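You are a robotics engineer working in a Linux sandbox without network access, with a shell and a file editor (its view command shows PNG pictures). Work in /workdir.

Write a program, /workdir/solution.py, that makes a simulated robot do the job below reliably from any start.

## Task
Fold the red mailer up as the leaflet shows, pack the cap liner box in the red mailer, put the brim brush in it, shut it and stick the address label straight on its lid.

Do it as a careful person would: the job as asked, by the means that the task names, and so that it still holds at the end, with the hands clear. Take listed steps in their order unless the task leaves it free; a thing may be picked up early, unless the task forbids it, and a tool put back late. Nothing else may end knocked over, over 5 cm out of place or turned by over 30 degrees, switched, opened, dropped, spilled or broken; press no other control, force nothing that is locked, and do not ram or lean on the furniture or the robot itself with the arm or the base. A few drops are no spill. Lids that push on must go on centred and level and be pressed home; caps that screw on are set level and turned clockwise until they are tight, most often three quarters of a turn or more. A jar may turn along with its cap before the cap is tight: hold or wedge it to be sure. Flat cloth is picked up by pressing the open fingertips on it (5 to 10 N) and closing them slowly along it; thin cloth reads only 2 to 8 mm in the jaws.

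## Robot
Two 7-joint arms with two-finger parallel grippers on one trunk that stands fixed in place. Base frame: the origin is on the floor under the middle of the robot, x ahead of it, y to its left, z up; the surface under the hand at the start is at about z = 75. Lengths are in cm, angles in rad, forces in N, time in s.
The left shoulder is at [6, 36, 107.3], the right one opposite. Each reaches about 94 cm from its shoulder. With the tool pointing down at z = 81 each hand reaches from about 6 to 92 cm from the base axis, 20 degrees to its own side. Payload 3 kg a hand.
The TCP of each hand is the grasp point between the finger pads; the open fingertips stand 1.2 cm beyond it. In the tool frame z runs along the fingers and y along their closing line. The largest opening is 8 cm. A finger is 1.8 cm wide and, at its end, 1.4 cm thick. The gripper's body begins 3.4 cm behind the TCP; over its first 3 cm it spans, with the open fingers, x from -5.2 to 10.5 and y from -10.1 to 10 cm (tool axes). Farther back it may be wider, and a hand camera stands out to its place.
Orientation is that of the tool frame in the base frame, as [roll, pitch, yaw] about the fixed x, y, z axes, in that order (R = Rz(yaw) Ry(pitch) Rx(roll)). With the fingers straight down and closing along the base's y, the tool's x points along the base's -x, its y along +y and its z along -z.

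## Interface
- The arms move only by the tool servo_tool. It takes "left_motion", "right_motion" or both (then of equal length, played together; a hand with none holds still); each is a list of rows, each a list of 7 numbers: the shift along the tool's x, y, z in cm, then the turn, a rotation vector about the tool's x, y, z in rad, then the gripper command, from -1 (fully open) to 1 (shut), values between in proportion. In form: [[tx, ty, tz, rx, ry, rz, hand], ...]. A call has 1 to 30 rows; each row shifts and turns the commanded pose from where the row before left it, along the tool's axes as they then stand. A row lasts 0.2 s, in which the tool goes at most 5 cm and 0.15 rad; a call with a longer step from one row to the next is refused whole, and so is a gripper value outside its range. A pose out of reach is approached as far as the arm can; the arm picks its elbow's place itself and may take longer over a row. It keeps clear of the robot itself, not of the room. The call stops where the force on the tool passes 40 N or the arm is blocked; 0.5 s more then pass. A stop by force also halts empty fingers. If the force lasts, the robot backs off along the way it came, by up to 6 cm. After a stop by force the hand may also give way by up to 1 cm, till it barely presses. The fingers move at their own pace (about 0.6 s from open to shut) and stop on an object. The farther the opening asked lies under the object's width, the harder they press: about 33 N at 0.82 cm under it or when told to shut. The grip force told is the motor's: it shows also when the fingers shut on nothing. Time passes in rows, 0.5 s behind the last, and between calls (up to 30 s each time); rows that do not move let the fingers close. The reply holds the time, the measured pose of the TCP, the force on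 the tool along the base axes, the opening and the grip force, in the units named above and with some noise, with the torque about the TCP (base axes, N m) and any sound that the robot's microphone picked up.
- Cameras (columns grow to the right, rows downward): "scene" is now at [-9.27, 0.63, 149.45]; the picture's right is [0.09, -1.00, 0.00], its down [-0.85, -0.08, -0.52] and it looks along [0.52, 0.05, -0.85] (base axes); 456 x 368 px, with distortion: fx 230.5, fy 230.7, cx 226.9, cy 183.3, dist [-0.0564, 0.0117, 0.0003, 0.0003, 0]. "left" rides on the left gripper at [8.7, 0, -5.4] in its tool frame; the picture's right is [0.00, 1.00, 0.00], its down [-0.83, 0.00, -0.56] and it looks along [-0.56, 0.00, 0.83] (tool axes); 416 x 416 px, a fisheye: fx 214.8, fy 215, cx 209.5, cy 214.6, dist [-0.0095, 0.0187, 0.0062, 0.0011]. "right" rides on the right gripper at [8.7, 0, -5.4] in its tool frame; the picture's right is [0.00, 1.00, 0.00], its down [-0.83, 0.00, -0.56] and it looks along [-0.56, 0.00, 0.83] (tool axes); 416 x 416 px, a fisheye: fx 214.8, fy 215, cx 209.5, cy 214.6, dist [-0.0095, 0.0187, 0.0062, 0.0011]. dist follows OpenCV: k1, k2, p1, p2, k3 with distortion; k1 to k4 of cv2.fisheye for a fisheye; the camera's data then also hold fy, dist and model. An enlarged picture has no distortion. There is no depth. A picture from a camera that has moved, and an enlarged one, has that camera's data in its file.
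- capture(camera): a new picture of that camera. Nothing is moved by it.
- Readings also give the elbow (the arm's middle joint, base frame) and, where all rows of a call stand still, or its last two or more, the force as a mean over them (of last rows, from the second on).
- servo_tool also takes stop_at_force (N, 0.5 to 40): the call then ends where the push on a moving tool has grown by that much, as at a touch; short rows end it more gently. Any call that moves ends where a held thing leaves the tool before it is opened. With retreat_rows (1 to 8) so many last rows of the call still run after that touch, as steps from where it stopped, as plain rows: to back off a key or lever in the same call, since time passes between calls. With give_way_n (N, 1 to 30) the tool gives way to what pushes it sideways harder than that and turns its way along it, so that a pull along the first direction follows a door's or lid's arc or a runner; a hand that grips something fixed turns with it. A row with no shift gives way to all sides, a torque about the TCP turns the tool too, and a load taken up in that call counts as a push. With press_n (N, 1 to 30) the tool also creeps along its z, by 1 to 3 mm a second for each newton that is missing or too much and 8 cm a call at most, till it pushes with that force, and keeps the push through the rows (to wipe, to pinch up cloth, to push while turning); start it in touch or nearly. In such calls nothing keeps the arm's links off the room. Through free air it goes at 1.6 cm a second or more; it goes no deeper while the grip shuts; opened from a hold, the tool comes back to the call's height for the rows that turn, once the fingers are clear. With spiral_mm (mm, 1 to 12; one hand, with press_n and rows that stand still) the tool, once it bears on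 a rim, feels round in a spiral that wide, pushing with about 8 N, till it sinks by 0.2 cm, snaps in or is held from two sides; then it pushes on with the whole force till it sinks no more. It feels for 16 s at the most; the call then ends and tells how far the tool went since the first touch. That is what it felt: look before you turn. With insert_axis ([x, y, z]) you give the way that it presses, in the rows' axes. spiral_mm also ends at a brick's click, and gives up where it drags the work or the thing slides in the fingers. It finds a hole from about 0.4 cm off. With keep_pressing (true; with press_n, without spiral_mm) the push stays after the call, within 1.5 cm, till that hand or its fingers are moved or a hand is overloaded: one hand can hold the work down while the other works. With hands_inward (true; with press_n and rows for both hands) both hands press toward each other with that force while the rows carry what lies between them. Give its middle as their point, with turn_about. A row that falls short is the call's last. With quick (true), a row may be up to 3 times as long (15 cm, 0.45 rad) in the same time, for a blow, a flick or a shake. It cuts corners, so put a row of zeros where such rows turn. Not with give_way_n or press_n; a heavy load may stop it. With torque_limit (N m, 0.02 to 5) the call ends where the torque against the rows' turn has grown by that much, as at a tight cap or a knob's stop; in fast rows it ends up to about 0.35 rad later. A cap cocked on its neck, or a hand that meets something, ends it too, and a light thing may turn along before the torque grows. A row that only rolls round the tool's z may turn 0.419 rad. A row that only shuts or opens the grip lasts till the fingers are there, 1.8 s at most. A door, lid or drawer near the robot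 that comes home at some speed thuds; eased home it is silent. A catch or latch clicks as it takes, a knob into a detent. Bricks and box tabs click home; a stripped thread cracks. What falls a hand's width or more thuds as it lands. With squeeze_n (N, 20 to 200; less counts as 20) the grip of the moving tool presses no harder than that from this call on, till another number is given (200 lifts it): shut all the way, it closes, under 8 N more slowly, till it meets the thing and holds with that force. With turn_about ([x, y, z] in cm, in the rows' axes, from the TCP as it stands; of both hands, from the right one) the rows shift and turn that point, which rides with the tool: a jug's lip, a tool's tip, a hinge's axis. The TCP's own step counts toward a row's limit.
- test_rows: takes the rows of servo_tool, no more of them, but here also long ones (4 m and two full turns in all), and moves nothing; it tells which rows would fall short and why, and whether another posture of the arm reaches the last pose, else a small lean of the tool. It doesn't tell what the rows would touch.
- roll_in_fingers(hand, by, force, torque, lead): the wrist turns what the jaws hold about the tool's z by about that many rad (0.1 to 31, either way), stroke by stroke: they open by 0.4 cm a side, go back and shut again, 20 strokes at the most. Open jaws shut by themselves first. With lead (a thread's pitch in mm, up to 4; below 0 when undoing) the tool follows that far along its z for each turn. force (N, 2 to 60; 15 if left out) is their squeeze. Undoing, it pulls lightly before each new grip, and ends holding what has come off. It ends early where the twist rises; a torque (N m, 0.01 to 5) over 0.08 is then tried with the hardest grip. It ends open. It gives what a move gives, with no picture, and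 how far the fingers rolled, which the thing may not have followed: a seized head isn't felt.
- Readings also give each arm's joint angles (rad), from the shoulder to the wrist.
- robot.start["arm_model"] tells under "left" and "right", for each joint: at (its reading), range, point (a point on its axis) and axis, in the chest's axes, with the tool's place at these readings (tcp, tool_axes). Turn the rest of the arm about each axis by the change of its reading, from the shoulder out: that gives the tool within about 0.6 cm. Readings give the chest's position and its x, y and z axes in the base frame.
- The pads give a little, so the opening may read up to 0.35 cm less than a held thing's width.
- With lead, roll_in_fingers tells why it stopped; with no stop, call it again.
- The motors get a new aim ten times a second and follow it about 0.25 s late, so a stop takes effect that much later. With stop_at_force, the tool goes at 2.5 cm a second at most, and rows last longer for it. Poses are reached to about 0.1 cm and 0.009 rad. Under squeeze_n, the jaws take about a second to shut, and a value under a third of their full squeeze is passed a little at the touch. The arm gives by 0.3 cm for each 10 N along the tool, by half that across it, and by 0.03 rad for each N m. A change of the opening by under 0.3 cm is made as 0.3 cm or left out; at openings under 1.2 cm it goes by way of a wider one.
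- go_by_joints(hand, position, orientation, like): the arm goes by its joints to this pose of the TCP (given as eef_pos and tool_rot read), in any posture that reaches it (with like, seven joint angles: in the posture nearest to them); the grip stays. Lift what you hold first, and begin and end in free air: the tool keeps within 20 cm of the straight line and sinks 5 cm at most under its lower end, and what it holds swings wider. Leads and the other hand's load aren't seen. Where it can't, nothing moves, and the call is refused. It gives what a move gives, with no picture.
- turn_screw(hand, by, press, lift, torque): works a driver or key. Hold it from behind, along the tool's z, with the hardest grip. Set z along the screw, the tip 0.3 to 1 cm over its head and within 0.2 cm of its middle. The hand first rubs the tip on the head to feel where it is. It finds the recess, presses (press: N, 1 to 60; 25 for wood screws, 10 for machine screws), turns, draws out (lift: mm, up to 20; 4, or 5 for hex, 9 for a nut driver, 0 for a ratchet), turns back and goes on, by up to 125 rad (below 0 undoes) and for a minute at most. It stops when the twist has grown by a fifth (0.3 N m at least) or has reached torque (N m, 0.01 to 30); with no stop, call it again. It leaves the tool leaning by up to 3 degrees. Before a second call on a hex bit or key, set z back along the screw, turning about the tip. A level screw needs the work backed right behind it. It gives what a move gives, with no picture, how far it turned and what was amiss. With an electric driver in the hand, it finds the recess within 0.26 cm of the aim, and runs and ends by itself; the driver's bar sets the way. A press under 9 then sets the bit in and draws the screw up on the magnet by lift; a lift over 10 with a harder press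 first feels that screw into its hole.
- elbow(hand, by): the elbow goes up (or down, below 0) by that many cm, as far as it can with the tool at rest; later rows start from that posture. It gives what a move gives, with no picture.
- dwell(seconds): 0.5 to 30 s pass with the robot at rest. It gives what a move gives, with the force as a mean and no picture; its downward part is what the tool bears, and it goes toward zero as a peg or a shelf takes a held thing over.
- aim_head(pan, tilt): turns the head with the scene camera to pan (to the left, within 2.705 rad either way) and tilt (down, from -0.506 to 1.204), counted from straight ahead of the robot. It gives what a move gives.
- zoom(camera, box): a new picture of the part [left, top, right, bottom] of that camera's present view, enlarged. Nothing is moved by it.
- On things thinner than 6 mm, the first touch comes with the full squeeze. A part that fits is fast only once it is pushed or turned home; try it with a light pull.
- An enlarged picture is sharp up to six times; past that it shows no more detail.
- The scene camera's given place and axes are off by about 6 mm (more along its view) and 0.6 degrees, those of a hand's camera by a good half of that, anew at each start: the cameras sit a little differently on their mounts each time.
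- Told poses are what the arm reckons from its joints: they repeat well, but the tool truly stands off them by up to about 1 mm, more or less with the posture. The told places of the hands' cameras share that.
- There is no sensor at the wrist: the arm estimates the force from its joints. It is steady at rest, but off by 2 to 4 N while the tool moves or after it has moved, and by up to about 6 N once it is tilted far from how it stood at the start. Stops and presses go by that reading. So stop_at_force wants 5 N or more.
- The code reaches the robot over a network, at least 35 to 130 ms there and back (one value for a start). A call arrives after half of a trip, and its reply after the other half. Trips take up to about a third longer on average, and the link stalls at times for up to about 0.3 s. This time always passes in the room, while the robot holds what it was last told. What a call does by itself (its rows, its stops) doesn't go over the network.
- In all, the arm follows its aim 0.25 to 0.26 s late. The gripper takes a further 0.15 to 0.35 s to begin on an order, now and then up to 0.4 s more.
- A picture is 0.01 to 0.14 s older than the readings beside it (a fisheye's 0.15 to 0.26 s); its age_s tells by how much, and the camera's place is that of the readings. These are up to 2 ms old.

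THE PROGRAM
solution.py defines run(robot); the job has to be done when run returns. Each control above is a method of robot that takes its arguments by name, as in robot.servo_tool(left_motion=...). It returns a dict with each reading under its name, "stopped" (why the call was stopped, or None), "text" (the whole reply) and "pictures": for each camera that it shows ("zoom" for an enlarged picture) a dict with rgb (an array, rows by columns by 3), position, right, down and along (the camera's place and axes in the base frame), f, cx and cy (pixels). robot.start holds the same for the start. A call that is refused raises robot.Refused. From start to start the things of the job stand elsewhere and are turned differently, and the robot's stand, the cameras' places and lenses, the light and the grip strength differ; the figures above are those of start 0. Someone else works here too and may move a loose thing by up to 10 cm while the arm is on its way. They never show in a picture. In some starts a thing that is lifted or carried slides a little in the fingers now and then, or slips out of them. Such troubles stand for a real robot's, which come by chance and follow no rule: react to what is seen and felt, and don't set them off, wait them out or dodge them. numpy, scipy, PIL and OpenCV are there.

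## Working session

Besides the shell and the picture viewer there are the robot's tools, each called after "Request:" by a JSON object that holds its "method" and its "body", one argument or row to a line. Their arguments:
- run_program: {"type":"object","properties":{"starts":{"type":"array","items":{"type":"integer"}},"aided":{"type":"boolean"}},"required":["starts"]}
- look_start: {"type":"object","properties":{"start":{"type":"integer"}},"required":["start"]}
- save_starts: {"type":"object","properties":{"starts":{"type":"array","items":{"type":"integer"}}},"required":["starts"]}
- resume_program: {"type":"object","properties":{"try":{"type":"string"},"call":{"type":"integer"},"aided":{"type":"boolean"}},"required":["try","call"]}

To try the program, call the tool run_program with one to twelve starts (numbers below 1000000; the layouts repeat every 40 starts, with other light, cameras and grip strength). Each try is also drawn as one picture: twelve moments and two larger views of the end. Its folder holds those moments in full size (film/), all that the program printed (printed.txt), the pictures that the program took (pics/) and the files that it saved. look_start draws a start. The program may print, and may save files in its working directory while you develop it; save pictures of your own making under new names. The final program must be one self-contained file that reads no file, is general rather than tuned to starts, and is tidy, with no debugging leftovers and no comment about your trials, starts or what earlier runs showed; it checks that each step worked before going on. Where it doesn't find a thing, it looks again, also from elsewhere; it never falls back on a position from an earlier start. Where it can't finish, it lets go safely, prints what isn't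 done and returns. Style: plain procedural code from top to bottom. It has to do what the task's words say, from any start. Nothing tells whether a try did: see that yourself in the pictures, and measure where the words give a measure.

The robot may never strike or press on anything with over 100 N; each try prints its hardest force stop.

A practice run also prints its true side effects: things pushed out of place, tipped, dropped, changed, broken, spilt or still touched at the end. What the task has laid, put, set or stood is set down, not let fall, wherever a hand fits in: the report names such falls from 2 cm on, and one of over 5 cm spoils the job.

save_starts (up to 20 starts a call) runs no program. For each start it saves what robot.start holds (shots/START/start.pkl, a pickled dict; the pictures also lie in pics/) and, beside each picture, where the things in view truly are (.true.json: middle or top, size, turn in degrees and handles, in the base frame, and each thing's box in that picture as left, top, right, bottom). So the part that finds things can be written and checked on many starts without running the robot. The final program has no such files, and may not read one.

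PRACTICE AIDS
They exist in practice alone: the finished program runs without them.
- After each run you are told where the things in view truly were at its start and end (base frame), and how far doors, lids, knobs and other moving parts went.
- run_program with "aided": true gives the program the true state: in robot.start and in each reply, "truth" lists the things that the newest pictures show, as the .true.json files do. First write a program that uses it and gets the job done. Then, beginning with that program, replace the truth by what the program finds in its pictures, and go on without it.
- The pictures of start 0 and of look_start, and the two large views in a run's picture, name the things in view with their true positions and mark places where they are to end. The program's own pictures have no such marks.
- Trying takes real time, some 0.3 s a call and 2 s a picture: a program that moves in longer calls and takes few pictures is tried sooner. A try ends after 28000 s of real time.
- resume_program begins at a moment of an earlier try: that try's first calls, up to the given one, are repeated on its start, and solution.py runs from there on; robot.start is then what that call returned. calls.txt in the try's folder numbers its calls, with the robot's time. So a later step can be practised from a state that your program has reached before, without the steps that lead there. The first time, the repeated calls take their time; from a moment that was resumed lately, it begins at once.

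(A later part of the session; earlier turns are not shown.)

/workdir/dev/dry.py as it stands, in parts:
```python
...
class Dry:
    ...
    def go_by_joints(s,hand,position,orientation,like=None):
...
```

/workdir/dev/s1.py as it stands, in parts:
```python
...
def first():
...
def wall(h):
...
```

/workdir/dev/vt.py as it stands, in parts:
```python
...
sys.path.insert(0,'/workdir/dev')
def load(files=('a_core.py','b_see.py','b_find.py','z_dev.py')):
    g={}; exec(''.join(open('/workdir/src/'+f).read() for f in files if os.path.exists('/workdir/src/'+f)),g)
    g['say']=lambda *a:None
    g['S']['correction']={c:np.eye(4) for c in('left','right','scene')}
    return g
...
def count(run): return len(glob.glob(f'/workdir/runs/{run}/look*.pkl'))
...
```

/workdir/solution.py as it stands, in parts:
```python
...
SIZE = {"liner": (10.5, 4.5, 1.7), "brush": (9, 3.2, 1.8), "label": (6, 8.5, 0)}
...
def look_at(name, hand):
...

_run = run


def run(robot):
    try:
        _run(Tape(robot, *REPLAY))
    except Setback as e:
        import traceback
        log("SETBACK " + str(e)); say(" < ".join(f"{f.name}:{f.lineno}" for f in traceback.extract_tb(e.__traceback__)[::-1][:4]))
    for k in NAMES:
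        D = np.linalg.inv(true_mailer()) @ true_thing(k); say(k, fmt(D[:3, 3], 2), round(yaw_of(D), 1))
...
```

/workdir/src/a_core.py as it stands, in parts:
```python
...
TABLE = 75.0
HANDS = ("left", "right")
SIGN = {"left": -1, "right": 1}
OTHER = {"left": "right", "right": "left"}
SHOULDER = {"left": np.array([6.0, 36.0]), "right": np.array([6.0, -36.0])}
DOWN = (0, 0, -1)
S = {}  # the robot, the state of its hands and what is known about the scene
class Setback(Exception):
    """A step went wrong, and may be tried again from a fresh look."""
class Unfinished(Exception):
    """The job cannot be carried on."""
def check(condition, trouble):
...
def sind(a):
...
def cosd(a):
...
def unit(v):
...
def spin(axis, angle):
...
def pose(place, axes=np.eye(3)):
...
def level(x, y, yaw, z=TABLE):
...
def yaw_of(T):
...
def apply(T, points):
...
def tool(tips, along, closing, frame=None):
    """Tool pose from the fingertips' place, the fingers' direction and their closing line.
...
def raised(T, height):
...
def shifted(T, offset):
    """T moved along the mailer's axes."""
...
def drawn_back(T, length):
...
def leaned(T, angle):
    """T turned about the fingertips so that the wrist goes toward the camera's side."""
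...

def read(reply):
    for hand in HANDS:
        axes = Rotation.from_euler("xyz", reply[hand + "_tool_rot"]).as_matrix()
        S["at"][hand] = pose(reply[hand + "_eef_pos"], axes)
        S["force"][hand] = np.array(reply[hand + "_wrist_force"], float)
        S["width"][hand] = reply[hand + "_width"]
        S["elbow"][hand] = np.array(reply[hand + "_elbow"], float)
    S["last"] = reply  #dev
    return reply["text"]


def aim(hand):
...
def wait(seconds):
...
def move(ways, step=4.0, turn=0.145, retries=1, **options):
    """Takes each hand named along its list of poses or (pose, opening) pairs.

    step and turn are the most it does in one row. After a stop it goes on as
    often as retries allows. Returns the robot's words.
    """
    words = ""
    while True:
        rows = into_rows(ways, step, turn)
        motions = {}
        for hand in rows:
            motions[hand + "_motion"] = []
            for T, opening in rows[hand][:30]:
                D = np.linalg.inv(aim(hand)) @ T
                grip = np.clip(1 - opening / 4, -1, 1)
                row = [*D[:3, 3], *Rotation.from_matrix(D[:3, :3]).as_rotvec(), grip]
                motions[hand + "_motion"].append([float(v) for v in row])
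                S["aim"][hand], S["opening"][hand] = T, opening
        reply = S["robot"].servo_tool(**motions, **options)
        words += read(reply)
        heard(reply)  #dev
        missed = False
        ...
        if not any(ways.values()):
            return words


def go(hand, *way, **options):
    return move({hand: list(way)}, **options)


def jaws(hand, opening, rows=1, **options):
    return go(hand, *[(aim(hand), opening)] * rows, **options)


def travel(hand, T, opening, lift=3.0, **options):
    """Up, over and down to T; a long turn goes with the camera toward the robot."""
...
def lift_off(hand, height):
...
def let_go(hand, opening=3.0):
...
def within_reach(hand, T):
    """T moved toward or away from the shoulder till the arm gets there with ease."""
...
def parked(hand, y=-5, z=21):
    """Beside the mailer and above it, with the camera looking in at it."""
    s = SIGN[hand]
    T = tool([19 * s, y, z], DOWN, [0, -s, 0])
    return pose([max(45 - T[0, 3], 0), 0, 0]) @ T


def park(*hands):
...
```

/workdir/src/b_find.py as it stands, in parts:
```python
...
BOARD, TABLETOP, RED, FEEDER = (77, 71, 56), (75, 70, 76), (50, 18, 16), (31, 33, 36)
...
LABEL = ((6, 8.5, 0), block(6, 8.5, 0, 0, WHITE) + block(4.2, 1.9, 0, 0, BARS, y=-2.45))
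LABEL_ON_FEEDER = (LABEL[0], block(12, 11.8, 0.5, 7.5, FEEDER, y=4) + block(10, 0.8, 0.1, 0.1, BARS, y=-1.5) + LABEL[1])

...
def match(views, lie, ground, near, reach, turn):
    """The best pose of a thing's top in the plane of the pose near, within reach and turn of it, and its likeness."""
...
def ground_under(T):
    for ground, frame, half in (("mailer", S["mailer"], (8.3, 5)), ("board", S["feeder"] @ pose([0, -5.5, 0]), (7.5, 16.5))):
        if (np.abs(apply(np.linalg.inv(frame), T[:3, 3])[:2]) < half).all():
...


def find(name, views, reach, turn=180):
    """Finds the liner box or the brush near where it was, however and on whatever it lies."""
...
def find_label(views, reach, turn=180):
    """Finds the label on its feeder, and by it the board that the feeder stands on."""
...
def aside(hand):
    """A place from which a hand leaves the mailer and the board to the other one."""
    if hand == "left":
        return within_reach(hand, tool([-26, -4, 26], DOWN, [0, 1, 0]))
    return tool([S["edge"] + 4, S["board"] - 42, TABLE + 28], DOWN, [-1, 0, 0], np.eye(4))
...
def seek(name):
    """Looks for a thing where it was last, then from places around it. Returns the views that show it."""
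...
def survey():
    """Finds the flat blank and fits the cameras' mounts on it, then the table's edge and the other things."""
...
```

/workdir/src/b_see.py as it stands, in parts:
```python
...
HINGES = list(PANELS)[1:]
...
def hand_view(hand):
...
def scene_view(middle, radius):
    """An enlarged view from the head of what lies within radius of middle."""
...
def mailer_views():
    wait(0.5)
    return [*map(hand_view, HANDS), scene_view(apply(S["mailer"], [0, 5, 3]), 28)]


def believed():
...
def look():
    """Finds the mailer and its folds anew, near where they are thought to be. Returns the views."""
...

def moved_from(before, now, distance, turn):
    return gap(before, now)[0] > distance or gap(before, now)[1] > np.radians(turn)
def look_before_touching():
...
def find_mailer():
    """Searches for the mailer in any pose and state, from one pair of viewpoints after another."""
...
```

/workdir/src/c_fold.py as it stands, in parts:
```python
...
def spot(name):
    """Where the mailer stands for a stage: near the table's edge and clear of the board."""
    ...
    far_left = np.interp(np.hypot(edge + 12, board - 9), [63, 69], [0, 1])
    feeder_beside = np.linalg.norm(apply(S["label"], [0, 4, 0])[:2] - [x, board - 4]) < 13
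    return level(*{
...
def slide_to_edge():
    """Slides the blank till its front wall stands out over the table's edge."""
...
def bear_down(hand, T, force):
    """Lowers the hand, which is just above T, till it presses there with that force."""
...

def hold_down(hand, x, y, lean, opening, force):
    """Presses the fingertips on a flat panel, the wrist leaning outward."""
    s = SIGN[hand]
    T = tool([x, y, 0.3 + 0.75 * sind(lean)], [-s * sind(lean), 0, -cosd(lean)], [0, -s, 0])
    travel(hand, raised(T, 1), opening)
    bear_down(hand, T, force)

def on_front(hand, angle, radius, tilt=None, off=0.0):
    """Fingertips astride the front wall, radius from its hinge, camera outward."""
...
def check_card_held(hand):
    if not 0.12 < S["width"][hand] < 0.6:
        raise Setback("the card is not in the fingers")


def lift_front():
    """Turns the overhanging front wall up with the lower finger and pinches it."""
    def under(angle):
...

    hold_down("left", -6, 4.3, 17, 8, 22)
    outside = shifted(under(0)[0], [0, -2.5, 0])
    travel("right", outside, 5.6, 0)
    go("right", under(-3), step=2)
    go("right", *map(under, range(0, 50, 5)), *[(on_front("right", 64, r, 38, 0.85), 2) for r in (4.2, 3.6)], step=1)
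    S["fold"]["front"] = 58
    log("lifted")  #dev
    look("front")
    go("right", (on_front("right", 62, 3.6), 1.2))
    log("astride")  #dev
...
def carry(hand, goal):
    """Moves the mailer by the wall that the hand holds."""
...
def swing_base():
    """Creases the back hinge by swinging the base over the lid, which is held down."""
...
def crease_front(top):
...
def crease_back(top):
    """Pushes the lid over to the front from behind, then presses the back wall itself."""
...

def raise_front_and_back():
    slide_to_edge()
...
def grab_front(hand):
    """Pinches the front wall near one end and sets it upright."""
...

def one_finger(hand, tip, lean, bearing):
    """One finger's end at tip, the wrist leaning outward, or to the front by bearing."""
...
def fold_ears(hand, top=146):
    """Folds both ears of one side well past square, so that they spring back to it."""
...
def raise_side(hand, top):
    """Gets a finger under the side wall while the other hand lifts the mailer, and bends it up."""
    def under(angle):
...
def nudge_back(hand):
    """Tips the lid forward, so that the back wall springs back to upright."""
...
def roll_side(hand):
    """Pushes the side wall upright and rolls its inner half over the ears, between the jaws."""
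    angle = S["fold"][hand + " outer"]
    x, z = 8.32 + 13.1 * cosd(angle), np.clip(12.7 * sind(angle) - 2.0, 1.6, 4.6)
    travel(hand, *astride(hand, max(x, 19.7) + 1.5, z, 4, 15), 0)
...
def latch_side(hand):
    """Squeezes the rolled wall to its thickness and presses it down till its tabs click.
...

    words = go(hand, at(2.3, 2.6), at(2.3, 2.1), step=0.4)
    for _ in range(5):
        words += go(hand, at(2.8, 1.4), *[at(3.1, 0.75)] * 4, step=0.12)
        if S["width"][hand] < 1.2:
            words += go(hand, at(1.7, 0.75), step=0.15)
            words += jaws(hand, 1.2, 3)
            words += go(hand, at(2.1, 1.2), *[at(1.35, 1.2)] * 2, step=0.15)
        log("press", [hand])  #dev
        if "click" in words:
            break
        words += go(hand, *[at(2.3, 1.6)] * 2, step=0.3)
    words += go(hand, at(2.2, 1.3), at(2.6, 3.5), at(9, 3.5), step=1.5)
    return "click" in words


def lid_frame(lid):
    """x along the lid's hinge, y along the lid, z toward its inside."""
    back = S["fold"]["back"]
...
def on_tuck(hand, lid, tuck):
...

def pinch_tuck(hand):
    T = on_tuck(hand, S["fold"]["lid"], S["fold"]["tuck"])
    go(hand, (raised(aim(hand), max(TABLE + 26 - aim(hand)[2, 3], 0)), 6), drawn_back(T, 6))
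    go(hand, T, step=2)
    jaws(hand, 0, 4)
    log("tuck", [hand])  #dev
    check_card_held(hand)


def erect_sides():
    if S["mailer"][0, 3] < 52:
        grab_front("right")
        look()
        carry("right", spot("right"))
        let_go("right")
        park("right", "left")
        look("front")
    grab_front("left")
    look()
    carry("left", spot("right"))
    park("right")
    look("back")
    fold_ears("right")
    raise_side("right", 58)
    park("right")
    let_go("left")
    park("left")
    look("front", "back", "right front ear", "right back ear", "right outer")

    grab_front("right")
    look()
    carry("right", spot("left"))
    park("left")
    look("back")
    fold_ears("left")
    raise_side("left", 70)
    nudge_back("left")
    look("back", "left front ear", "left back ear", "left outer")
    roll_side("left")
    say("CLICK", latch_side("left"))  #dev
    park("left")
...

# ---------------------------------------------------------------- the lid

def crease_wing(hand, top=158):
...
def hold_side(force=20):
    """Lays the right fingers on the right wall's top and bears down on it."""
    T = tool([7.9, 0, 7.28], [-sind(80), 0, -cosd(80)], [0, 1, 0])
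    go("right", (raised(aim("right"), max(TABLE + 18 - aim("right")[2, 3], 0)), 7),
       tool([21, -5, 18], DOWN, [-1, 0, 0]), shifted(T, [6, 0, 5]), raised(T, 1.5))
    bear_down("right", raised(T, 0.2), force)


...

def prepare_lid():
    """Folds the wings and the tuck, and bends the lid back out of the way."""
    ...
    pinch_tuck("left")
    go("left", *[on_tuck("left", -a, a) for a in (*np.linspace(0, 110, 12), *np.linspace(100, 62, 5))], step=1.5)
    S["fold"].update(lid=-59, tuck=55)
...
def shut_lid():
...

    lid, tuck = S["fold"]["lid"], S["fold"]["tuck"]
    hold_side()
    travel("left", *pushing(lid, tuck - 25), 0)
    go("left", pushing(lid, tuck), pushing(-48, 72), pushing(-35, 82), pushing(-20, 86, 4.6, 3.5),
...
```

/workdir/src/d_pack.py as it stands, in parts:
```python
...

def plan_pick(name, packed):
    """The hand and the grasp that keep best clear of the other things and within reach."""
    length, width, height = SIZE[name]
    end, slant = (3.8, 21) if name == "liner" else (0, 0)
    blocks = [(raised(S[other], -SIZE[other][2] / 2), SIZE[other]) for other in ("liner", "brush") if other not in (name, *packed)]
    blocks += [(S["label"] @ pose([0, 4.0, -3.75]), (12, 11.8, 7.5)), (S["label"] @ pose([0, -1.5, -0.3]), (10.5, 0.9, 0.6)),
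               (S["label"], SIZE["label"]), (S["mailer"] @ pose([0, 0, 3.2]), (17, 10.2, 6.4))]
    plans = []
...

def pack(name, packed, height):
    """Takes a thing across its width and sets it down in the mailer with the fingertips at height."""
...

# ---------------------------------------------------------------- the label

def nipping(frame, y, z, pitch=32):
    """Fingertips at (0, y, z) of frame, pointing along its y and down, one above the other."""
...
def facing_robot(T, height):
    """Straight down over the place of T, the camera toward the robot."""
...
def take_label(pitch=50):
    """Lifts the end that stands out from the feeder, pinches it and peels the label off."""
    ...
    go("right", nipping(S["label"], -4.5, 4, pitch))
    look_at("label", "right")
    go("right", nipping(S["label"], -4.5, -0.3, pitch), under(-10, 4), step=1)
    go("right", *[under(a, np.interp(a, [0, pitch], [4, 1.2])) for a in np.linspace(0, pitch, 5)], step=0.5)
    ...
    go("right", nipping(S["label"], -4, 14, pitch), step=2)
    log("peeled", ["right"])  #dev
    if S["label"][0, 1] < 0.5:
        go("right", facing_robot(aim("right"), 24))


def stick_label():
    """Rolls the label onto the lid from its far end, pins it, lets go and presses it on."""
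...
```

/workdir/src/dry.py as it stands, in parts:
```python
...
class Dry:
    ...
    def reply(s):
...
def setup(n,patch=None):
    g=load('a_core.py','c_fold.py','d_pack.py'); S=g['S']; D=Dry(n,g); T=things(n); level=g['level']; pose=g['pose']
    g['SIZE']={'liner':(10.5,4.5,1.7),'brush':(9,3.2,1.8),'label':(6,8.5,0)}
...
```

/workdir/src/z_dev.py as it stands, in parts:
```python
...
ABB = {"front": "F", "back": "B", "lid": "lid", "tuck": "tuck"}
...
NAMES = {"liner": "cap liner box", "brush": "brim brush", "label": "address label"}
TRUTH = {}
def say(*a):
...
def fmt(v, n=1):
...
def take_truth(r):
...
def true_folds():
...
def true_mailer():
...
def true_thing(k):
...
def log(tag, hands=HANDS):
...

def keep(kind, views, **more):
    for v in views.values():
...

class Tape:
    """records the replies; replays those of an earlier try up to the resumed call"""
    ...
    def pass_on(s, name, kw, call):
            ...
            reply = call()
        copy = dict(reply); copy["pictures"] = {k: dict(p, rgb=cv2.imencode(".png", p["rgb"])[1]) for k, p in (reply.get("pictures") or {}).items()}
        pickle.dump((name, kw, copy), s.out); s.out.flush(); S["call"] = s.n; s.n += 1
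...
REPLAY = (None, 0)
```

```bash
cd /workdir/src; python - <<'EOF'
import re
def sub(s,a,b,n=1):
    assert s.count(a)>=1,a
    return s.replace(a,b) if n==0 else s.replace(a,b,n)
s=open('a_core.py').read()
s=sub(s,'''    T = tool([19 * s, y, z], DOWN, [0, -s, 0])
''','''    T = tool([19 * s, y, z], DOWN, [0, -s, 0], level(*S["mailer"][:2, 3], np.clip(yaw_of(S["mailer"]), -125, -55)))
''')
s=sub(s,'''    S["last"] = reply  #dev
    return reply["text"]
''','''    S["clicks"] += "click" in reply["text"]
    S["last"] = reply  #dev
''')
s=sub(s,'''allows. Returns the robot's words.
    """
    words = ""
''','''allows.
    """
''')
s=sub(s,"words += read(reply)","read(reply)"); s=sub(s,"            return words\n","            return\n")
s=sub(s,"    return move({hand: list(way)}","    move({hand: list(way)}"); s=sub(s,"    return go(hand, *[(aim","    go(hand, *[(aim")
open('a_core.py','w').write(s)

s=open('b_find.py').read()
s=sub(s,'''within_reach(hand, tool([-26, -4, 26], DOWN, [0, 1, 0]))''','''within_reach(hand, tool(S["mailer"][:3, 3] + [-4, 26, 26], DOWN, [1, 0, 0], np.eye(4)))''')
open('b_find.py','w').write(s)

s=open('c_fold.py').read()
s=s.replace('S["label"]','S["feeder"]')
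s=re.sub(r'look\("[^)]*\)','look()',s)
s=sub(s,'''def hold_down(hand, x, y, lean, opening, force):
    """Presses the fingertips on a flat panel, the wrist leaning outward."""
    s = SIGN[hand]
    T = tool([x, y, 0.3 + 0.75 * sind(lean)], [-s * sind(lean), 0, -cosd(lean)], [0, -s, 0])
    travel(hand, raised(T, 1), opening)
''','''def hold_down(hand, x, y, lean, opening, force):
    """Presses the fingertips on a flat panel, the wrist leaning outward."""
    s = SIGN[hand]
    T = tool([x, y, 0.3 + 0.75 * sind(lean)], [-s * sind(lean), 0, -cosd(lean)], [0, -s, 0])
    travel(hand, raised(T, 1), opening)
''')
s=sub(s,'''    if not 0.12 < S["width"][hand] < 0.6:
        raise Setback("the card is not in the fingers")
''','''    check(0.12 < S["width"][hand] < 0.6, "the card is not in the fingers")
''')
s=sub(s,'''    hold_down("left", -6, 4.3, 17, 8, 22)
    outside = shifted(under(0)[0], [0, -2.5, 0])
    travel("right", outside, 5.6, 0)
    go("right", under(-3), step=2)
    go("right", *map(under, range(0, 50, 5)), *[(on_front("right", 64, r, 38, 0.85), 2) for r in (4.2, 3.6)], step=1)
    S["fold"]["front"] = 58
    log("lifted")  #dev
    look()
''','''    hold_down("left", -6, 4.3, 17, 8, 22)
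    start = max(S["fold"]["front"] - 12, 0)
    travel("right", shifted(under(start)[0], [0, -2.5, 0]), 5.6, 0)
    look_before_touching()
    go("right", under(start - 3), step=2)
    go("right", *map(under, np.arange(start, 46, 5)), *[(on_front("right", 64, r, 38, 0.85), 2) for r in (4.2, 3.6)], step=1)
    S["fold"]["front"] = 58
    log("lifted")  #dev
''')
a=s.index('def raise_front_and_back'); b=s.index('def one_finger')
s=s[:a]+'''def grab_front(hand, goal=90, radius=4.1, lean=20):
    """Pinches the front wall near one end and sets it to the angle goal."""
    def at(angle, distance=radius):
        return leaned(on_front(hand, angle, distance), lean)

    go(hand, (raised(at(S["fold"]["front"], 8), 5), 3.5), at(S["fold"]["front"], 8))
    look_before_touching()
    angle = S["fold"]["front"]
    go(hand, at(angle), step=2)
    jaws(hand, 0, 3)
    check_card_held(hand)
    go(hand, at((angle + goal) / 2), at(goal), raised(at(goal), -0.2), step=1)
    S["fold"]["front"] = goal
    log("grab", [hand])  #dev
    look()


def bring(goal, distance, turn):
    """Carries the mailer to goal by its front wall, unless it is within distance and turn of it."""
    if moved_from(goal, S["mailer"], distance, turn):
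        hand = "right" if np.linalg.norm(apply(S["mailer"], [5.5, -4.9, 0])[:2] - SHOULDER["right"]) < 78 else "left"
        grab_front(hand)
        carry(hand, goal)
        let_go(hand)
        park(*HANDS)
        look()


def break_hinges():
    if S["fold"]["front"] < 45:
        slide_to_edge()
        lift_front()
    else:
        grab_front("right", 62, 3.6, 0)
    swing_base()
    look()


def crease_walls():
    bring(spot("crease"), 3, 9)
    hold_down("right", 17.5, 0, 20, 7, 24)
    look_before_touching()
    if S["fold"]["back"] < 80:
        crease_back(161)
        look()
    if S["fold"]["front"] < 80:
        crease_front(150)
    lift_off("right", 3)
    park("right")
    look()


# ---------------------------------------------------------------- ears and side walls

'''+s[b:]
s=sub(s,'''    """Pushes the side wall upright and rolls its inner half over the ears, between the jaws."""
''','''    """Pushes the side wall upright and rolls its inner half over the ears, between the jaws."""
    S["clicks"] = 0
''')
a=s.index('    words = go(hand, at(2.3, 2.6)'); b=s.index('def lid_frame')
s=s[:a]+'''    go(hand, at(2.3, 2.6), at(2.3, 2.1), step=0.4)
    for _ in range(5):
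        go(hand, at(2.8, 1.4), *[at(3.1, 0.75)] * 4, step=0.12)
        if S["width"][hand] < 1.2:
            go(hand, at(1.7, 0.75), step=0.15)
            jaws(hand, 1.2, 3)
            go(hand, at(2.1, 1.2), *[at(1.35, 1.2)] * 2, step=0.15)
        log("press", [hand])  #dev
        if S["clicks"]:
            break
        go(hand, *[at(2.3, 1.6)] * 2, step=0.3)
    go(hand, at(2.2, 1.3), at(2.6, 3.5), at(9, 3.5), step=1.5)
    check(S["clicks"], f"the {hand} wall has not clicked")
    S["fold"].update({"front": 90, "back": 90, hand + " front ear": 90, hand + " back ear": 90})


'''+s[b:]
a=s.index('def pinch_tuck'); b=s.index('# ---------------------------------------------------------------- the lid')
s=s[:a]+'''def pinch_tuck(hand):
    def at(distance):
        return drawn_back(on_tuck(hand, S["fold"]["lid"], S["fold"]["tuck"]), distance)

    go(hand, (raised(aim(hand), max(TABLE + 26 - aim(hand)[2, 3], 0)), 6), at(6))
    look_before_touching()
    go(hand, at(0), step=2)
    jaws(hand, 0, 4)
    log("tuck", [hand])  #dev
    check_card_held(hand)


def prepare_side(hand, name, top):
    """Takes the mailer to its spot with the other hand, folds a side's ears and loosens its wall."""
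    ears = {hand + " front ear": (62, 110), hand + " back ear": (62, 110)}
    grab_front(OTHER[hand])
    carry(OTHER[hand], spot(name))
    park(hand)
    look()
    for _ in range(2):
        if not folded(ears) and S["fold"][hand + " outer"] < 40:
            fold_ears(hand)
            park(hand)
            look()
    check(folded(ears), f"the {hand} ears do not stay in")
    if S["fold"][hand + " outer"] < 14:
        raise_side(hand, top)


def prepare_right():
    if S["mailer"][0, 3] < 52:
        bring(spot("right"), 1.5, 5)
    prepare_side("right", "right", 58)
    park("right")
    let_go("left")
    park("left")
    look()


def erect_left():
    prepare_side("left", "left", 70)
    nudge_back("left")
    look()
    roll_side("left")
    latch_side("left")
    park("left")
    carry("right", spot("erect"))
    let_go("right")
    park(*HANDS)
    look()


def erect_right():
    bring(spot("erect"), 3, 9)
    pinch_tuck("left")
    look()
    if S["fold"]["right outer"] < 82:
        roll_side("right")
        latch_side("right")
        park("right")
        look()
    crease_wing("right")
    park("right")
    let_go("left", 5)
    park("left")
    look()


'''+s[b:]
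a=s.index('def prepare_lid'); b=s.index('    go("left", *[on_tuck("left", -a, a)')
s=s[:a]+'''def fold_left_wing():
    bring(spot("erect"), 4, 15)
    pinch_tuck("right")
    look()
    crease_wing("left")
    let_go("right", 5)
    park(*HANDS)
    look()


def bend_lid_back():
    """Creases the tuck and bends the lid back out of the way."""
    bring(spot("erect"), 4, 15)
    hold_side()
    pinch_tuck("left")
'''+s[b:]
s=sub(s,'''    T = tool([7.9, 0, 7.28], [-sind(80), 0, -cosd(80)], [0, 1, 0])
    go("right", (raised(aim("right"), max(TABLE + 18 - aim("right")[2, 3], 0)), 7),
       tool([21, -5, 18], DOWN, [-1, 0, 0]), shifted(T, [6, 0, 5]), raised(T, 1.5))
    bear_down("right", raised(T, 0.2), force)
''','''    def at(out, up):
        return tool([7.9 + out, 0, 7.28 + up], [-sind(80), 0, -cosd(80)], [0, 1, 0])

    go("right", (raised(aim("right"), max(TABLE + 18 - aim("right")[2, 3], 0)), 7), tool([21, -5, 18], DOWN, [-1, 0, 0]), at(6, 5))
    look_before_touching()
    go("right", at(0, 1.5))
    bear_down("right", at(0, 0.2), force)
''')
s=sub(s,'''    lid, tuck = S["fold"]["lid"], S["fold"]["tuck"]
    hold_side()
''','''    bring(spot("erect"), 4, 15)
    hold_side()
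    lid, tuck = S["fold"]["lid"], S["fold"]["tuck"]
''')
open('c_fold.py','w').write(s)

s=open('b_see.py').read()
s=sub(s,'''def moved_from(''','''def folded(ranges):
    return all(low < S["fold"][name] < high for name, (low, high) in ranges.items())


def moved_from(''')
open('b_see.py','w').write(s)

s=open('d_pack.py').read()
s=s.replace('S["label"]','S["feeder"]')
s=sub(s,'def plan_pick(name, packed):','def plan_pick(name):')
s=sub(s,'length, width, height = SIZE[name]','_, width, height = S["size"][name]')
s=sub(s,'''    blocks = [(raised(S[other], -SIZE[other][2] / 2), SIZE[other]) for other in ("liner", "brush") if other not in (name, *packed)]
''','''    blocks = [(raised(S["brush"], -S["size"]["brush"][2] / 2), S["size"]["brush"])] if name == "liner" else []
''')
s=sub(s,'SIZE["label"]','LABEL[0]')
a=s.index('def pack('); b=s.index('# ---------------------------------------------------------------- the label')
s=s[:a]+'''def pick(name, hand, T):
    """Takes a thing across its width, after a last look at it."""
    width, before = S["size"][name][1], S[name]
    go(OTHER[hand], (aside(OTHER[hand]), 8))
    travel(hand, drawn_back(T, 12), width + 2, 0)
    wait(0.5)
    views = [hand_view(hand), scene_view(before[:3, 3], 14)]
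    check(find(name, views, 2.5, 20) and not moved_from(before, S[name], 1.2, 8), f"the {name} has been moved")
    go(hand, drawn_back(T, 4), step=3)
    go(hand, T, step=1.2, stop_at_force=12, retries=0)
    jaws(hand, 0, 6, squeeze_n=20)
    log("gripped", [hand])  #dev
    check(abs(S["width"][hand] - width) < 0.7, f"the {name} is not in the fingers")
    S["load"] = (hand, [drawn_back(T, 11), T], width + 2)


def place(name, hand, end):
    """Carries what the hand holds over the mailer, wherever that is by then, and sets it down inside."""
    def at(distance):
        s = SIGN[hand]
        return drawn_back(tool([s * end, 0.35, 4.0 if name == "liner" else 2.9], [0, sind(7), -cosd(7)], [0, -s, 0]), distance)

    def check_held():
        check(S["width"][hand] > width - 0.8, f"the {name} has slipped out")

    width = S["size"][name][1]
    go(hand, drawn_back(aim(hand), 3), drawn_back(aim(hand), 11), step=2, retries=0)
    for _ in range(3):
        check_held()
        check(np.linalg.norm(at(0)[:2, 3] - SHOULDER[hand]) < 80, "the mailer is out of reach")
        travel(hand, at(9), 0, 1, retries=0)
        before = S["mailer"]
        look()
        if not moved_from(before, S["mailer"], 1.0, 5):
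            break
    check_held()
    go(hand, at(8), at(0), step=1, retries=0)
    log("down", [hand])  #dev
    jaws(hand, width + 0.6, 4, squeeze_n=200)
    S["load"] = None
    go(hand, at(9), step=1.5)


def pack(name):
    bring(spot("erect"), 4, 15)
    views = seek(name)
    if ground_under(S[name]) != "mailer":
        if name == "liner":
            find("brush", views, 12)
        hand, T, end = plan_pick(name)
        pick(name, hand, T)
        try:
            place(name, hand, end)
        finally:
            S[name] = level(*S["at"][hand][:2, 3], 0)
        seek(name)
    check(ground_under(S[name]) == "mailer", f"the {name} is not in the mailer")
    for hand in HANDS:
        travel(hand, parked(hand), 8, 0)
    look()


'''+s[b:]
s=sub(s,'''    above = nipping(S["feeder"], -6, 11, pitch)
''','''    from_above = seek("label")[0]
    before, above = S["feeder"], nipping(S["feeder"], -6, 11, pitch)
''')
s=sub(s,'''    look_at("label", "right")
''','''    wait(0.5)
    check(find_label([from_above, hand_view("right")], 1.5, 0) and not moved_from(before, S["feeder"], 0.7, 4),
          "the feeder has been moved")
''')
s=sub(s,'''    log("peeled", ["right"])  #dev
''','''    log("peeled", ["right"])  #dev
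    wait(0.5)
    check(not find_label([hand_view("right"), scene_view(before[:3, 3], 14)], 1.5, 0), "the label has stayed on the feeder")
    S["load"] = ("right", [facing_robot(above, 22), above, nipping(before, -2.4, 1.4, pitch)], 1.2)
''')
a=s.index('def stick_label')
s=s[:a]+'''def label_place():
    return S["mailer"] @ pose([2.7, 0, 6.4])


def stick_label():
    """Rolls the label onto the lid from its far end, pins it, lets go and presses it on."""
    def laid(length):
        free = 7 - length
        slope = 32 + 5 * free / 7
        return nipping(label_place(), 4.25 - length - free * cosd(slope), free * sind(slope))

    def dab(x, y, z):
        out = unit([-1, 1, 0])
        return tool([x, y, z + 0.41 + 0.035 * (y - 3)], -out * sind(28) - [0, 0, cosd(28)], [out[1], -out[0], 0])

    for _ in range(3):
        move({"right": [raised(laid(0), 7)], "left": [parked("left")]}, step=3)
        before = S["mailer"]
        look()
        if not moved_from(before, S["mailer"], 1.0, 5):
            break
    go("right", raised(laid(0), 1), step=2)
    travel("left", drawn_back(dab(0, 3, 7.4), 8), 8, 2)
    views = look()
    in_hand(views)  #dev
    go("right", *map(laid, (0, 1.5, 3, 4.5)), step=0.4)
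    S["load"] = None
    go("left", (drawn_back(dab(2.2, 3, 7.4), 3), 0), dab(2.2, 3, 7.4), step=2)
    go("left", dab(2.2, 3, 6.0), step=0.3)
    log("pin")  #dev
    held = aim("right")
    go("right", (shifted(held, [0, 0.3, 0.5]), 1.2))
    go("right", shifted(held, [0, -3.5, 0.5]), step=0.4)
    go("right", shifted(held, [8, -6, 8]))
    for y in (3.6, 2.2, 0.8, -0.6, -2, -3.2):
        go("left", raised(aim("left"), 1.2), dab(2.7, y, 7.2), dab(2.7, y, 6.4), dab(2.7, y, 6.0), step=1)
    lift_off("left", 6)
    park(*HANDS)


def label_on_lid():
    """Where the label lies relative to its place on the lid, or None."""
    views = look()
    T, score = match(views, LABEL, RED, raised(label_place(), 0.2), 4, 20)
    found("label", score, T)  #dev
    return np.linalg.inv(label_place()) @ T if score > 0.45 else None


def apply_label():
    if label_on_lid() is None:
        take_label()
        stick_label()
    error = label_on_lid()
    check(error is not None, "the label is not on the lid")
    if abs(yaw_of(error)) > 6 or abs(error[1, 3]) > 1.2:
        raise Unfinished("the label has gone on askew")


# ---------------------------------------------------------------- the job

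def free_hand(hand):
    """Lets go, draws the hand out along its fingers and lifts it clear. What it carries goes back first."""
    S["aim"][hand] = S["at"][hand]
    opening = min(S["width"][hand] + 1.5, 8)
    if S["load"] and S["load"][0] == hand:
        (_, way, opening), S["load"] = S["load"], None
        if S["width"][hand] > 1 or opening < 2:
            go(hand, drawn_back(aim(hand), 6), step=2)
            travel(hand, way[0], 0, 1)
            go(hand, *way[1:], step=1.2)
    jaws(hand, opening, 3, squeeze_n=200)
    go(hand, drawn_back(aim(hand), 7), step=1.5)


def clear_hands():
    """Frees both hands and takes the arms back to the postures that they began in."""
    start = S["robot"].start
    for action in (free_hand, lambda hand: go(hand, raised(aim(hand), max(TABLE + 30 - aim(hand)[2, 3], 0)))):
        for hand in sorted(HANDS, key=lambda hand: S["opening"][hand] == 0):
            try:
                action(hand)
            except Setback as trouble:
                print(f"The {hand} hand is held up: {trouble}.")
    for hand in HANDS:
        T = aside(hand) if hand == "left" else within_reach(hand, tool([55, -30, TABLE + 32], DOWN, [0, 1, 0], np.eye(4)))
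        try:
            read(S["robot"].go_by_joints(
                hand=hand, position=[*map(float, T[:2, 3]), TABLE + 33], orientation=list(map(float, start[hand + "_tool_rot"])),
                like=list(map(float, start[hand + "_joint angles"]))))
        except S["robot"].Refused:
            print(f"The {hand} arm keeps its posture.")
        S["aim"][hand] = S["at"][hand]


UPRIGHT = (76, 104)
STEPS = [  # what is to be done, how, and the range of angles in which it leaves hinges
    ("bend the front and back walls up", break_hinges, {"front": (33, 110), "back": (24, 110)}),
    ("stand the front and back walls upright", crease_walls, {"front": UPRIGHT, "back": UPRIGHT}),
    ("fold the right ears in", prepare_right, {"right front ear": (60, 110), "right back ear": (60, 110), "right outer": (12, 100)}),
    ("roll the left wall over its ears", erect_left, {"left outer": (82, 100), "left inner": (60, 120)}),
    ("roll the right wall over its ears", erect_right, {"right outer": (82, 100), "right inner": (60, 120), "right wing": UPRIGHT}),
    ("fold the lid's wings in", fold_left_wing, {"left wing": UPRIGHT}),
    ("crease the tuck flap", bend_lid_back, {"lid": (-80, -35), "tuck": (35, 80)}),
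    ("pack the cap liner box", lambda: pack("liner"), {}),
    ("put the brim brush in", lambda: pack("brush"), {}),
    ("shut the mailer", shut_lid, {"lid": (77, 105)}),
    ("stick the label on", apply_label, {}),
]


def carry_out(what, step, result):
    """Does a step and checks it; after a setback, clears the hands, looks afresh and tries again."""
    for attempt in range(5):
        try:
            if attempt:
                clear_hands()
                find_mailer()
                park(*HANDS)
                look()
            say("==", what, attempt, S["last"]["time"])  #dev
            if not (result and folded(result)):
                step()
            check(folded(result), "the card has not stayed as it was folded")
            return
        except (Setback, S["robot"].Refused) as trouble:
            print(f"Setback in trying to {what}: {trouble}.")
            setback(trouble)  #dev
    raise Unfinished("too many setbacks")


def run(robot):
    S.update(robot=robot, at={}, force={}, width={}, elbow={}, clicks=0, load=None,
             correction=dict.fromkeys((*HANDS, "scene"), np.eye(4)))
    read(robot.start)
    S.update(aim=dict(S["at"]), opening=dict(S["width"]))
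    remaining = list(STEPS)
    try:
        survey()
        while remaining:
            carry_out(*remaining[0])
            remaining.pop(0)
        print("The mailer is folded, packed, shut and labelled.")
    except (Setback, Unfinished, robot.Refused) as trouble:
        clear_hands()
        print(f"Stopped: {trouble}. Not done: {'; '.join(step[0] for step in remaining)}.")
        setback(trouble)  #dev
'''
open('d_pack.py','w').write(s)

s=open('z_dev.py').read()
a=s.index('def keep('); b=s.index('class Tape')
s=s[:a]+'''def true_state():
    f = dict.fromkeys(HINGES, 0); f.update(true_folds()); M = true_mailer()
    return np.r_[M[:2, 3], yaw_of(M), [f[k] for k in HINGES]]


def seen(views, state, share):
    take_truth(S["last"]); old = S.setdefault("logged", {}); s = f"  look #{S.get('call')} q{share:.2f} "
    now = dict(zip(HINGES, state[3:]))
    if "red mailer" in TRUTH:
        d = state - true_state(); d[2] = (d[2] + 180) % 360 - 180; now = true_folds(); err = dict(zip(HINGES, d[3:]))
        s += f"e{fmt(d[:2], 1)}{d[2]:.0f} "
    else:
        err = dict.fromkeys(HINGES, 0); s += fmt(state[:3], 1) + " "
    for k, v in now.items():
        bad = abs(err[k]) > (4 if k in ("back", "lid") else 15 if k.endswith(("top", "inner")) else 8)
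        if abs(v - old.get(k, 0)) > 4 or bad: s += f"{ABB[k]}={v:.0f}" + (f"({err[k]:+.0f}) " if bad else " "); old[k] = v
    say(s)


def found(name, score, T):
    s = f"  found #{S.get('call')} {name} q{score:.2f} "
    if T is not None:
        D = np.linalg.inv(true_thing(name)) @ T if NAMES[name] in TRUTH else T
        s += f"{fmt(D[:3, 3], 2)}{yaw_of(D):.1f}"
    say(s)


def in_hand(views):
    near = S["at"]["right"] @ pose([0, 0, 3.95], spin([1, 0, 0], 90))
    T, score = match(views[:1], LABEL, RED, near, 2.5, 20); D = np.linalg.inv(near) @ T
    say("in hand", round(score, 2), fmt(D[:2, 3], 2), yaw_of(D))


def setback(trouble):
    import traceback
    say(f"SETBACK #{S.get('call')}", str(trouble)[:90], " < ".join(f"{f.name}:{f.lineno}" for f in traceback.extract_tb(trouble.__traceback__)[::-1][1:5]))
    if "red mailer" in TRUTH: log("state")


'''+s[b:]
s=sub(s,'''        copy = dict(reply);''','''        take_truth(reply)
        copy = dict(reply);''')
s+='''_run = run


def run(robot):
    _run(Tape(robot, *REPLAY))
    if "red mailer" in TRUTH:
        for k in NAMES:
            D = np.linalg.inv(true_mailer()) @ true_thing(k); say("END", k, fmt(D[:3, 3], 2), round(yaw_of(D), 1))
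        say("END", " ".join(f"{ABB[k]}={v:.0f}" for k, v in true_folds().items()))
'''
open('z_dev.py','w').write(s)
open('mk','w').write('''#!/bin/bash
cd /workdir/src; cat a_core.py b_see.py b_find.py c_fold.py d_pack.py z_dev.py "$@" > ../solution.py; python -m py_compile ../solution.py
''')
EOF
./mk; python -m pyflakes ../solution.py 2>&1 | head; cat /workdir/ll; sed -n 1,101p dry.py | head -60
```

```text
python3.13: No module named pyflakes
#!/bin/bash
# ll N [pattern] : logs of the last N runs without the plain look lines
for d in $(ls -d /workdir/runs/* | tail -$1); do echo "== $(basename $d) $(tail -1 $d/calls.txt | cut -c1-14)"; grep -E "${2:-.}" $d/log.txt | grep -vE '^\[(look|at|surveyed)\] #[0-9]+ d\[-?0\.[01][0-9],-?0\.[01][0-9]\]-?[01]\.0 $'| cut -c1-200; done; date +%T
"""kinematic dry run over layouts: reach, arm-arm distance, clearance from the things"""
import sys; sys.path.insert(0,'/workdir/dev')
import geo, pickle, numpy as np
from survey import things
from laytab import LAY
def load(*files):
    g={}; exec(''.join(open('/workdir/src/'+f).read() for f in files),g); return g
class Dry:
    def __init__(s,n,g):
        s.g=g; s.start=pickle.load(open(f'/workdir/shots/{n}/start.pkl','rb')); s.H=g['HANDS']
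        s.q={h:np.array(s.start[h+'_joint angles']) for h in s.H}; s.T={h:geo.fk(h,s.q[h])[0] for h in s.H}; s.w={h:8 for h in s.H}; s.t=0; s.rep={}; s.start=s.reply(); s.skip=False
    def reply(s):
        r={'stopped':None,'time':round(s.t,1),'text':'click'}
        for h in s.H:
            r[h+'_eef_pos']=s.T[h][:3,3].tolist(); r[h+'_tool_rot']=geo.Rot.from_matrix(s.T[h][:3,:3]).as_euler('xyz').tolist(); r[h+'_width']=max(s.w[h],0.3)
            r[h+'_wrist_force']=[0,0,20 if s.T[h][2,3]<82.4 and abs(s.T[h][2,2])<0.3 else 0]
        return r
    def put(s,kind,val,what):
        f=sys._getframe(); 
        while f.f_code.co_name in ('put','servo_tool','move','go','jaws','travel','park','lift_off','let_go','carry','hold_down','<lambda>'): 
            last=f; f=f.f_back
        k=(f.f_code.co_name+'.'+last.f_code.co_name,kind)
        if k not in s.rep or val<s.rep[k][0]: s.rep[k]=(round(val,1),what,f.f_lineno)
    def servo_tool(s,left_motion=None,right_motion=None,**kw):
        M={'left':left_motion,'right':right_motion}; n=len(left_motion or right_motion); S=s.g['S']
        for i in range(n):
            for h,m in M.items():
                if m:
                    r=m[i]; assert np.linalg.norm(r[:3])<=5 and np.linalg.norm(r[3:6])<=0.15
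                    s.T[h]=s.T[h]@geo.pose(r[:3],geo.Rot.from_rotvec(r[3:6]).as_matrix()); s.w[h]=(1-r[6])*4
                    s.q[h],e=geo.ik_up(h,s.T[h],s.q[h],25); e=e[0]+20*e[1]
                    if e>0.15: s.put('MISS'+h[0].upper(),-e,'q'+''.join(str(j+1) for j,(q,(a,b)) in enumerate(zip(s.q[h],geo.AM[h]['range'])) if min(q-a,b-q)<0.02))
                    elif s.q[h][3]>2.95: s.put('tight'+h[0].upper(),-s.q[h][3]*10,'')
                    elif s.q[h][3]<0.75: s.put('far'+h[0].upper(),s.q[h][3],'')
            s.t+=0.2
            if i%2 and i<n-1: continue
            sp={h:geo.spheres(h,s.q[h],s.w[h]) for h in s.H}
            d=geo.apart(sp['left'],sp['right'])
            if d[0]<(2.5 if d[1]>3 else 0.5): s.put('near',d[0],d[1:])
            for h in s.H:
                if not M[h]: continue
                for name,(F,size) in s.obs.items():
                    if name in ('liner','brush') and (s.g['gap'](S[name],F)[0]>3 or sys._getframe(3).f_code.co_name=='pack' or sys._getframe(2).f_code.co_name=='pack'): continue
                    b=sp[h] if name not in ('table','label','board') else sp[h][sp[h][:,4]>0]
                    o=np.abs((b[:,:3]-F[:3,3])@F[:3,:3])-np.array(size)/2; dd=np.linalg.norm(o.clip(0),axis=1)-b[:,3]; k=dd.argmin()
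                    if dd[k]<0.6 and not(name in('liner','brush') and dd[k]>-0.8 and s.w[h]<4.6): s.put(h[0].upper()+':'+name,dd[k],int(b[k,4]))
        s.t+=0.6
        return s.reply()
    def dwell(s,seconds): s.t+=seconds; return s.reply()
def setup(n,patch=None):
    g=load('a_core.py','c_fold.py','d_pack.py'); S=g['S']; D=Dry(n,g); T=things(n); level=g['level']; pose=g['pose']
    g['SIZE']={'liner':(10.5,4.5,1.7),'brush':(9,3.2,1.8),'label':(6,8.5,0)}
    for k in ('fmt','log','say','heard','look','look_at'): g[k]=lambda *a,**k:None
    g['bear_down']=lambda h,T,f: g['go'](h,T)
    def survey():
        m=T['red mailer']; S['mailer']=level(*m['centre'][:2],m['yaw']); r=LAY[n]; S['edge']=E=r[2]; B=level(r[3],r[4],r[5])
        c=g['apply'](B,[[i*7.5,j*16.5,0] for i in (-1,1) for j in (-1,1)])[:,:2]; c=c[np.argsort(-c[:,1])[:2]]; c=c[np.argsort(c[:,0])]
        S['board']=bl=float(max(np.interp([E+1,E+19],c[:,0],c[:,1])))
        for k,name in (('liner','cap liner box'),('brush','brim brush'),('label','address label')): t=T[name]; S[k]=level(*t['centre'][:2],t['yaw'],np.mean(t['foot_top_z']) if k=='label' else t['foot_top_z'][1])
        S['fold']={k:0 for k in ('front','back','lid','tuck')}
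```

```bash
cd /workdir/src; python - <<'EOF'
s=open('d_pack.py').read()
s=s.replace('''    for hand in HANDS:
        travel(hand, parked(hand), 8, 0)
    look()
''','''    park(*HANDS)
    look()
''')
open('d_pack.py','w').write(s)
EOF
./mk; cat > ../dev/names.py <<'EOF'
"""undefined and unused names"""
import ast,builtins,sys,re
src=open(sys.argv[1]).read(); t=ast.parse(src)
stored={n.id for n in ast.walk(t) if isinstance(n,ast.Name) and isinstance(n.ctx,ast.Store)}|{n.name for n in ast.walk(t) if isinstance(n,(ast.FunctionDef,ast.ClassDef,ast.ExceptHandler))}|{n.arg for n in ast.walk(t) if isinstance(n,ast.arg)}|{(a.asname or a.name) for n in ast.walk(t) if isinstance(n,(ast.Import,ast.ImportFrom)) for a in n.names}
used={n.id for n in ast.walk(t) if isinstance(n,ast.Name) and isinstance(n.ctx,ast.Load)}
print('undefined',used-stored-set(dir(builtins)),'unused',stored-used-{None,'_'})
d=[n.name for n in t.body if isinstance(n,ast.FunctionDef)]; print('twice',{x for x in d if d.count(x)>1})
import symtable
top={s.get_name() for s in symtable.symtable(src,'x','exec').get_symbols() if s.is_assigned() or s.is_imported() or s.is_namespace()}
def walk(tb):
    for s in tb.get_symbols():
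        if s.is_global() and s.get_name() not in top and not hasattr(builtins,s.get_name()): print('global?',tb.get_name(),s.get_name())
    for c in tb.get_children(): walk(c)
walk(symtable.symtable(src,'x','exec'))
EOF
python ../dev/names.py ../solution.py; grep -n "found\b" b_see.py; grep -n "seen" b_see.py b_find.py | head -20
```

```text
undefined set() unused {'__getattr__', 'pass_on', '__init__'}
twice {'run'}
251:    Returns the state and the share of the outline that was found where it is drawn.
335:        found = search_pose(views, expected, 13.5, 32)
336:        state, share = best_fit(views, [state, descend(views, found, expected)], expected)
b_see.py:206:    seen = list(faces(view, frames))
b_see.py:207:    drawn = silhouette(view, [points for _, points, _ in seen]).astype(np.float32)
b_see.py:208:    points = np.vstack([points for _, points, _ in seen])
b_see.py:209:    along = np.vstack([side * RIMS[name][1] @ frames[name][:3, :3].T for name, _, side in seen])
b_see.py:210:    points = points + 0.2 * np.vstack([RIMS[name][1] @ frames[name][:3, :3].T for name, _, _ in seen])
b_see.py:211:    owners = np.repeat(np.arange(len(seen)), [len(rim_points) for _, rim_points, _ in seen])
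b_see.py:337:    seen(views, state, share)  #dev
b_see.py:338:    check(share > 0.65, "the mailer is not seen as it was expected")
b_see.py:376:        seen(views, state, share)  #dev
b_find.py:28:    """The colours seen at spots in the plane of a thing's top, by rays that run on by slope for each cm down."""
b_find.py:52:        both, seen, meant = (np.einsum("ijk,ijk->i", parts[a], parts[b]) for a, b in ((0, 1), (0, 0), (1, 1)))
b_find.py:54:        total, weight = total + share * both / np.sqrt((seen + 0.1 * meant) * meant + 1e-3), weight + share
b_find.py:164:        seen(views, state, share)  #dev
```

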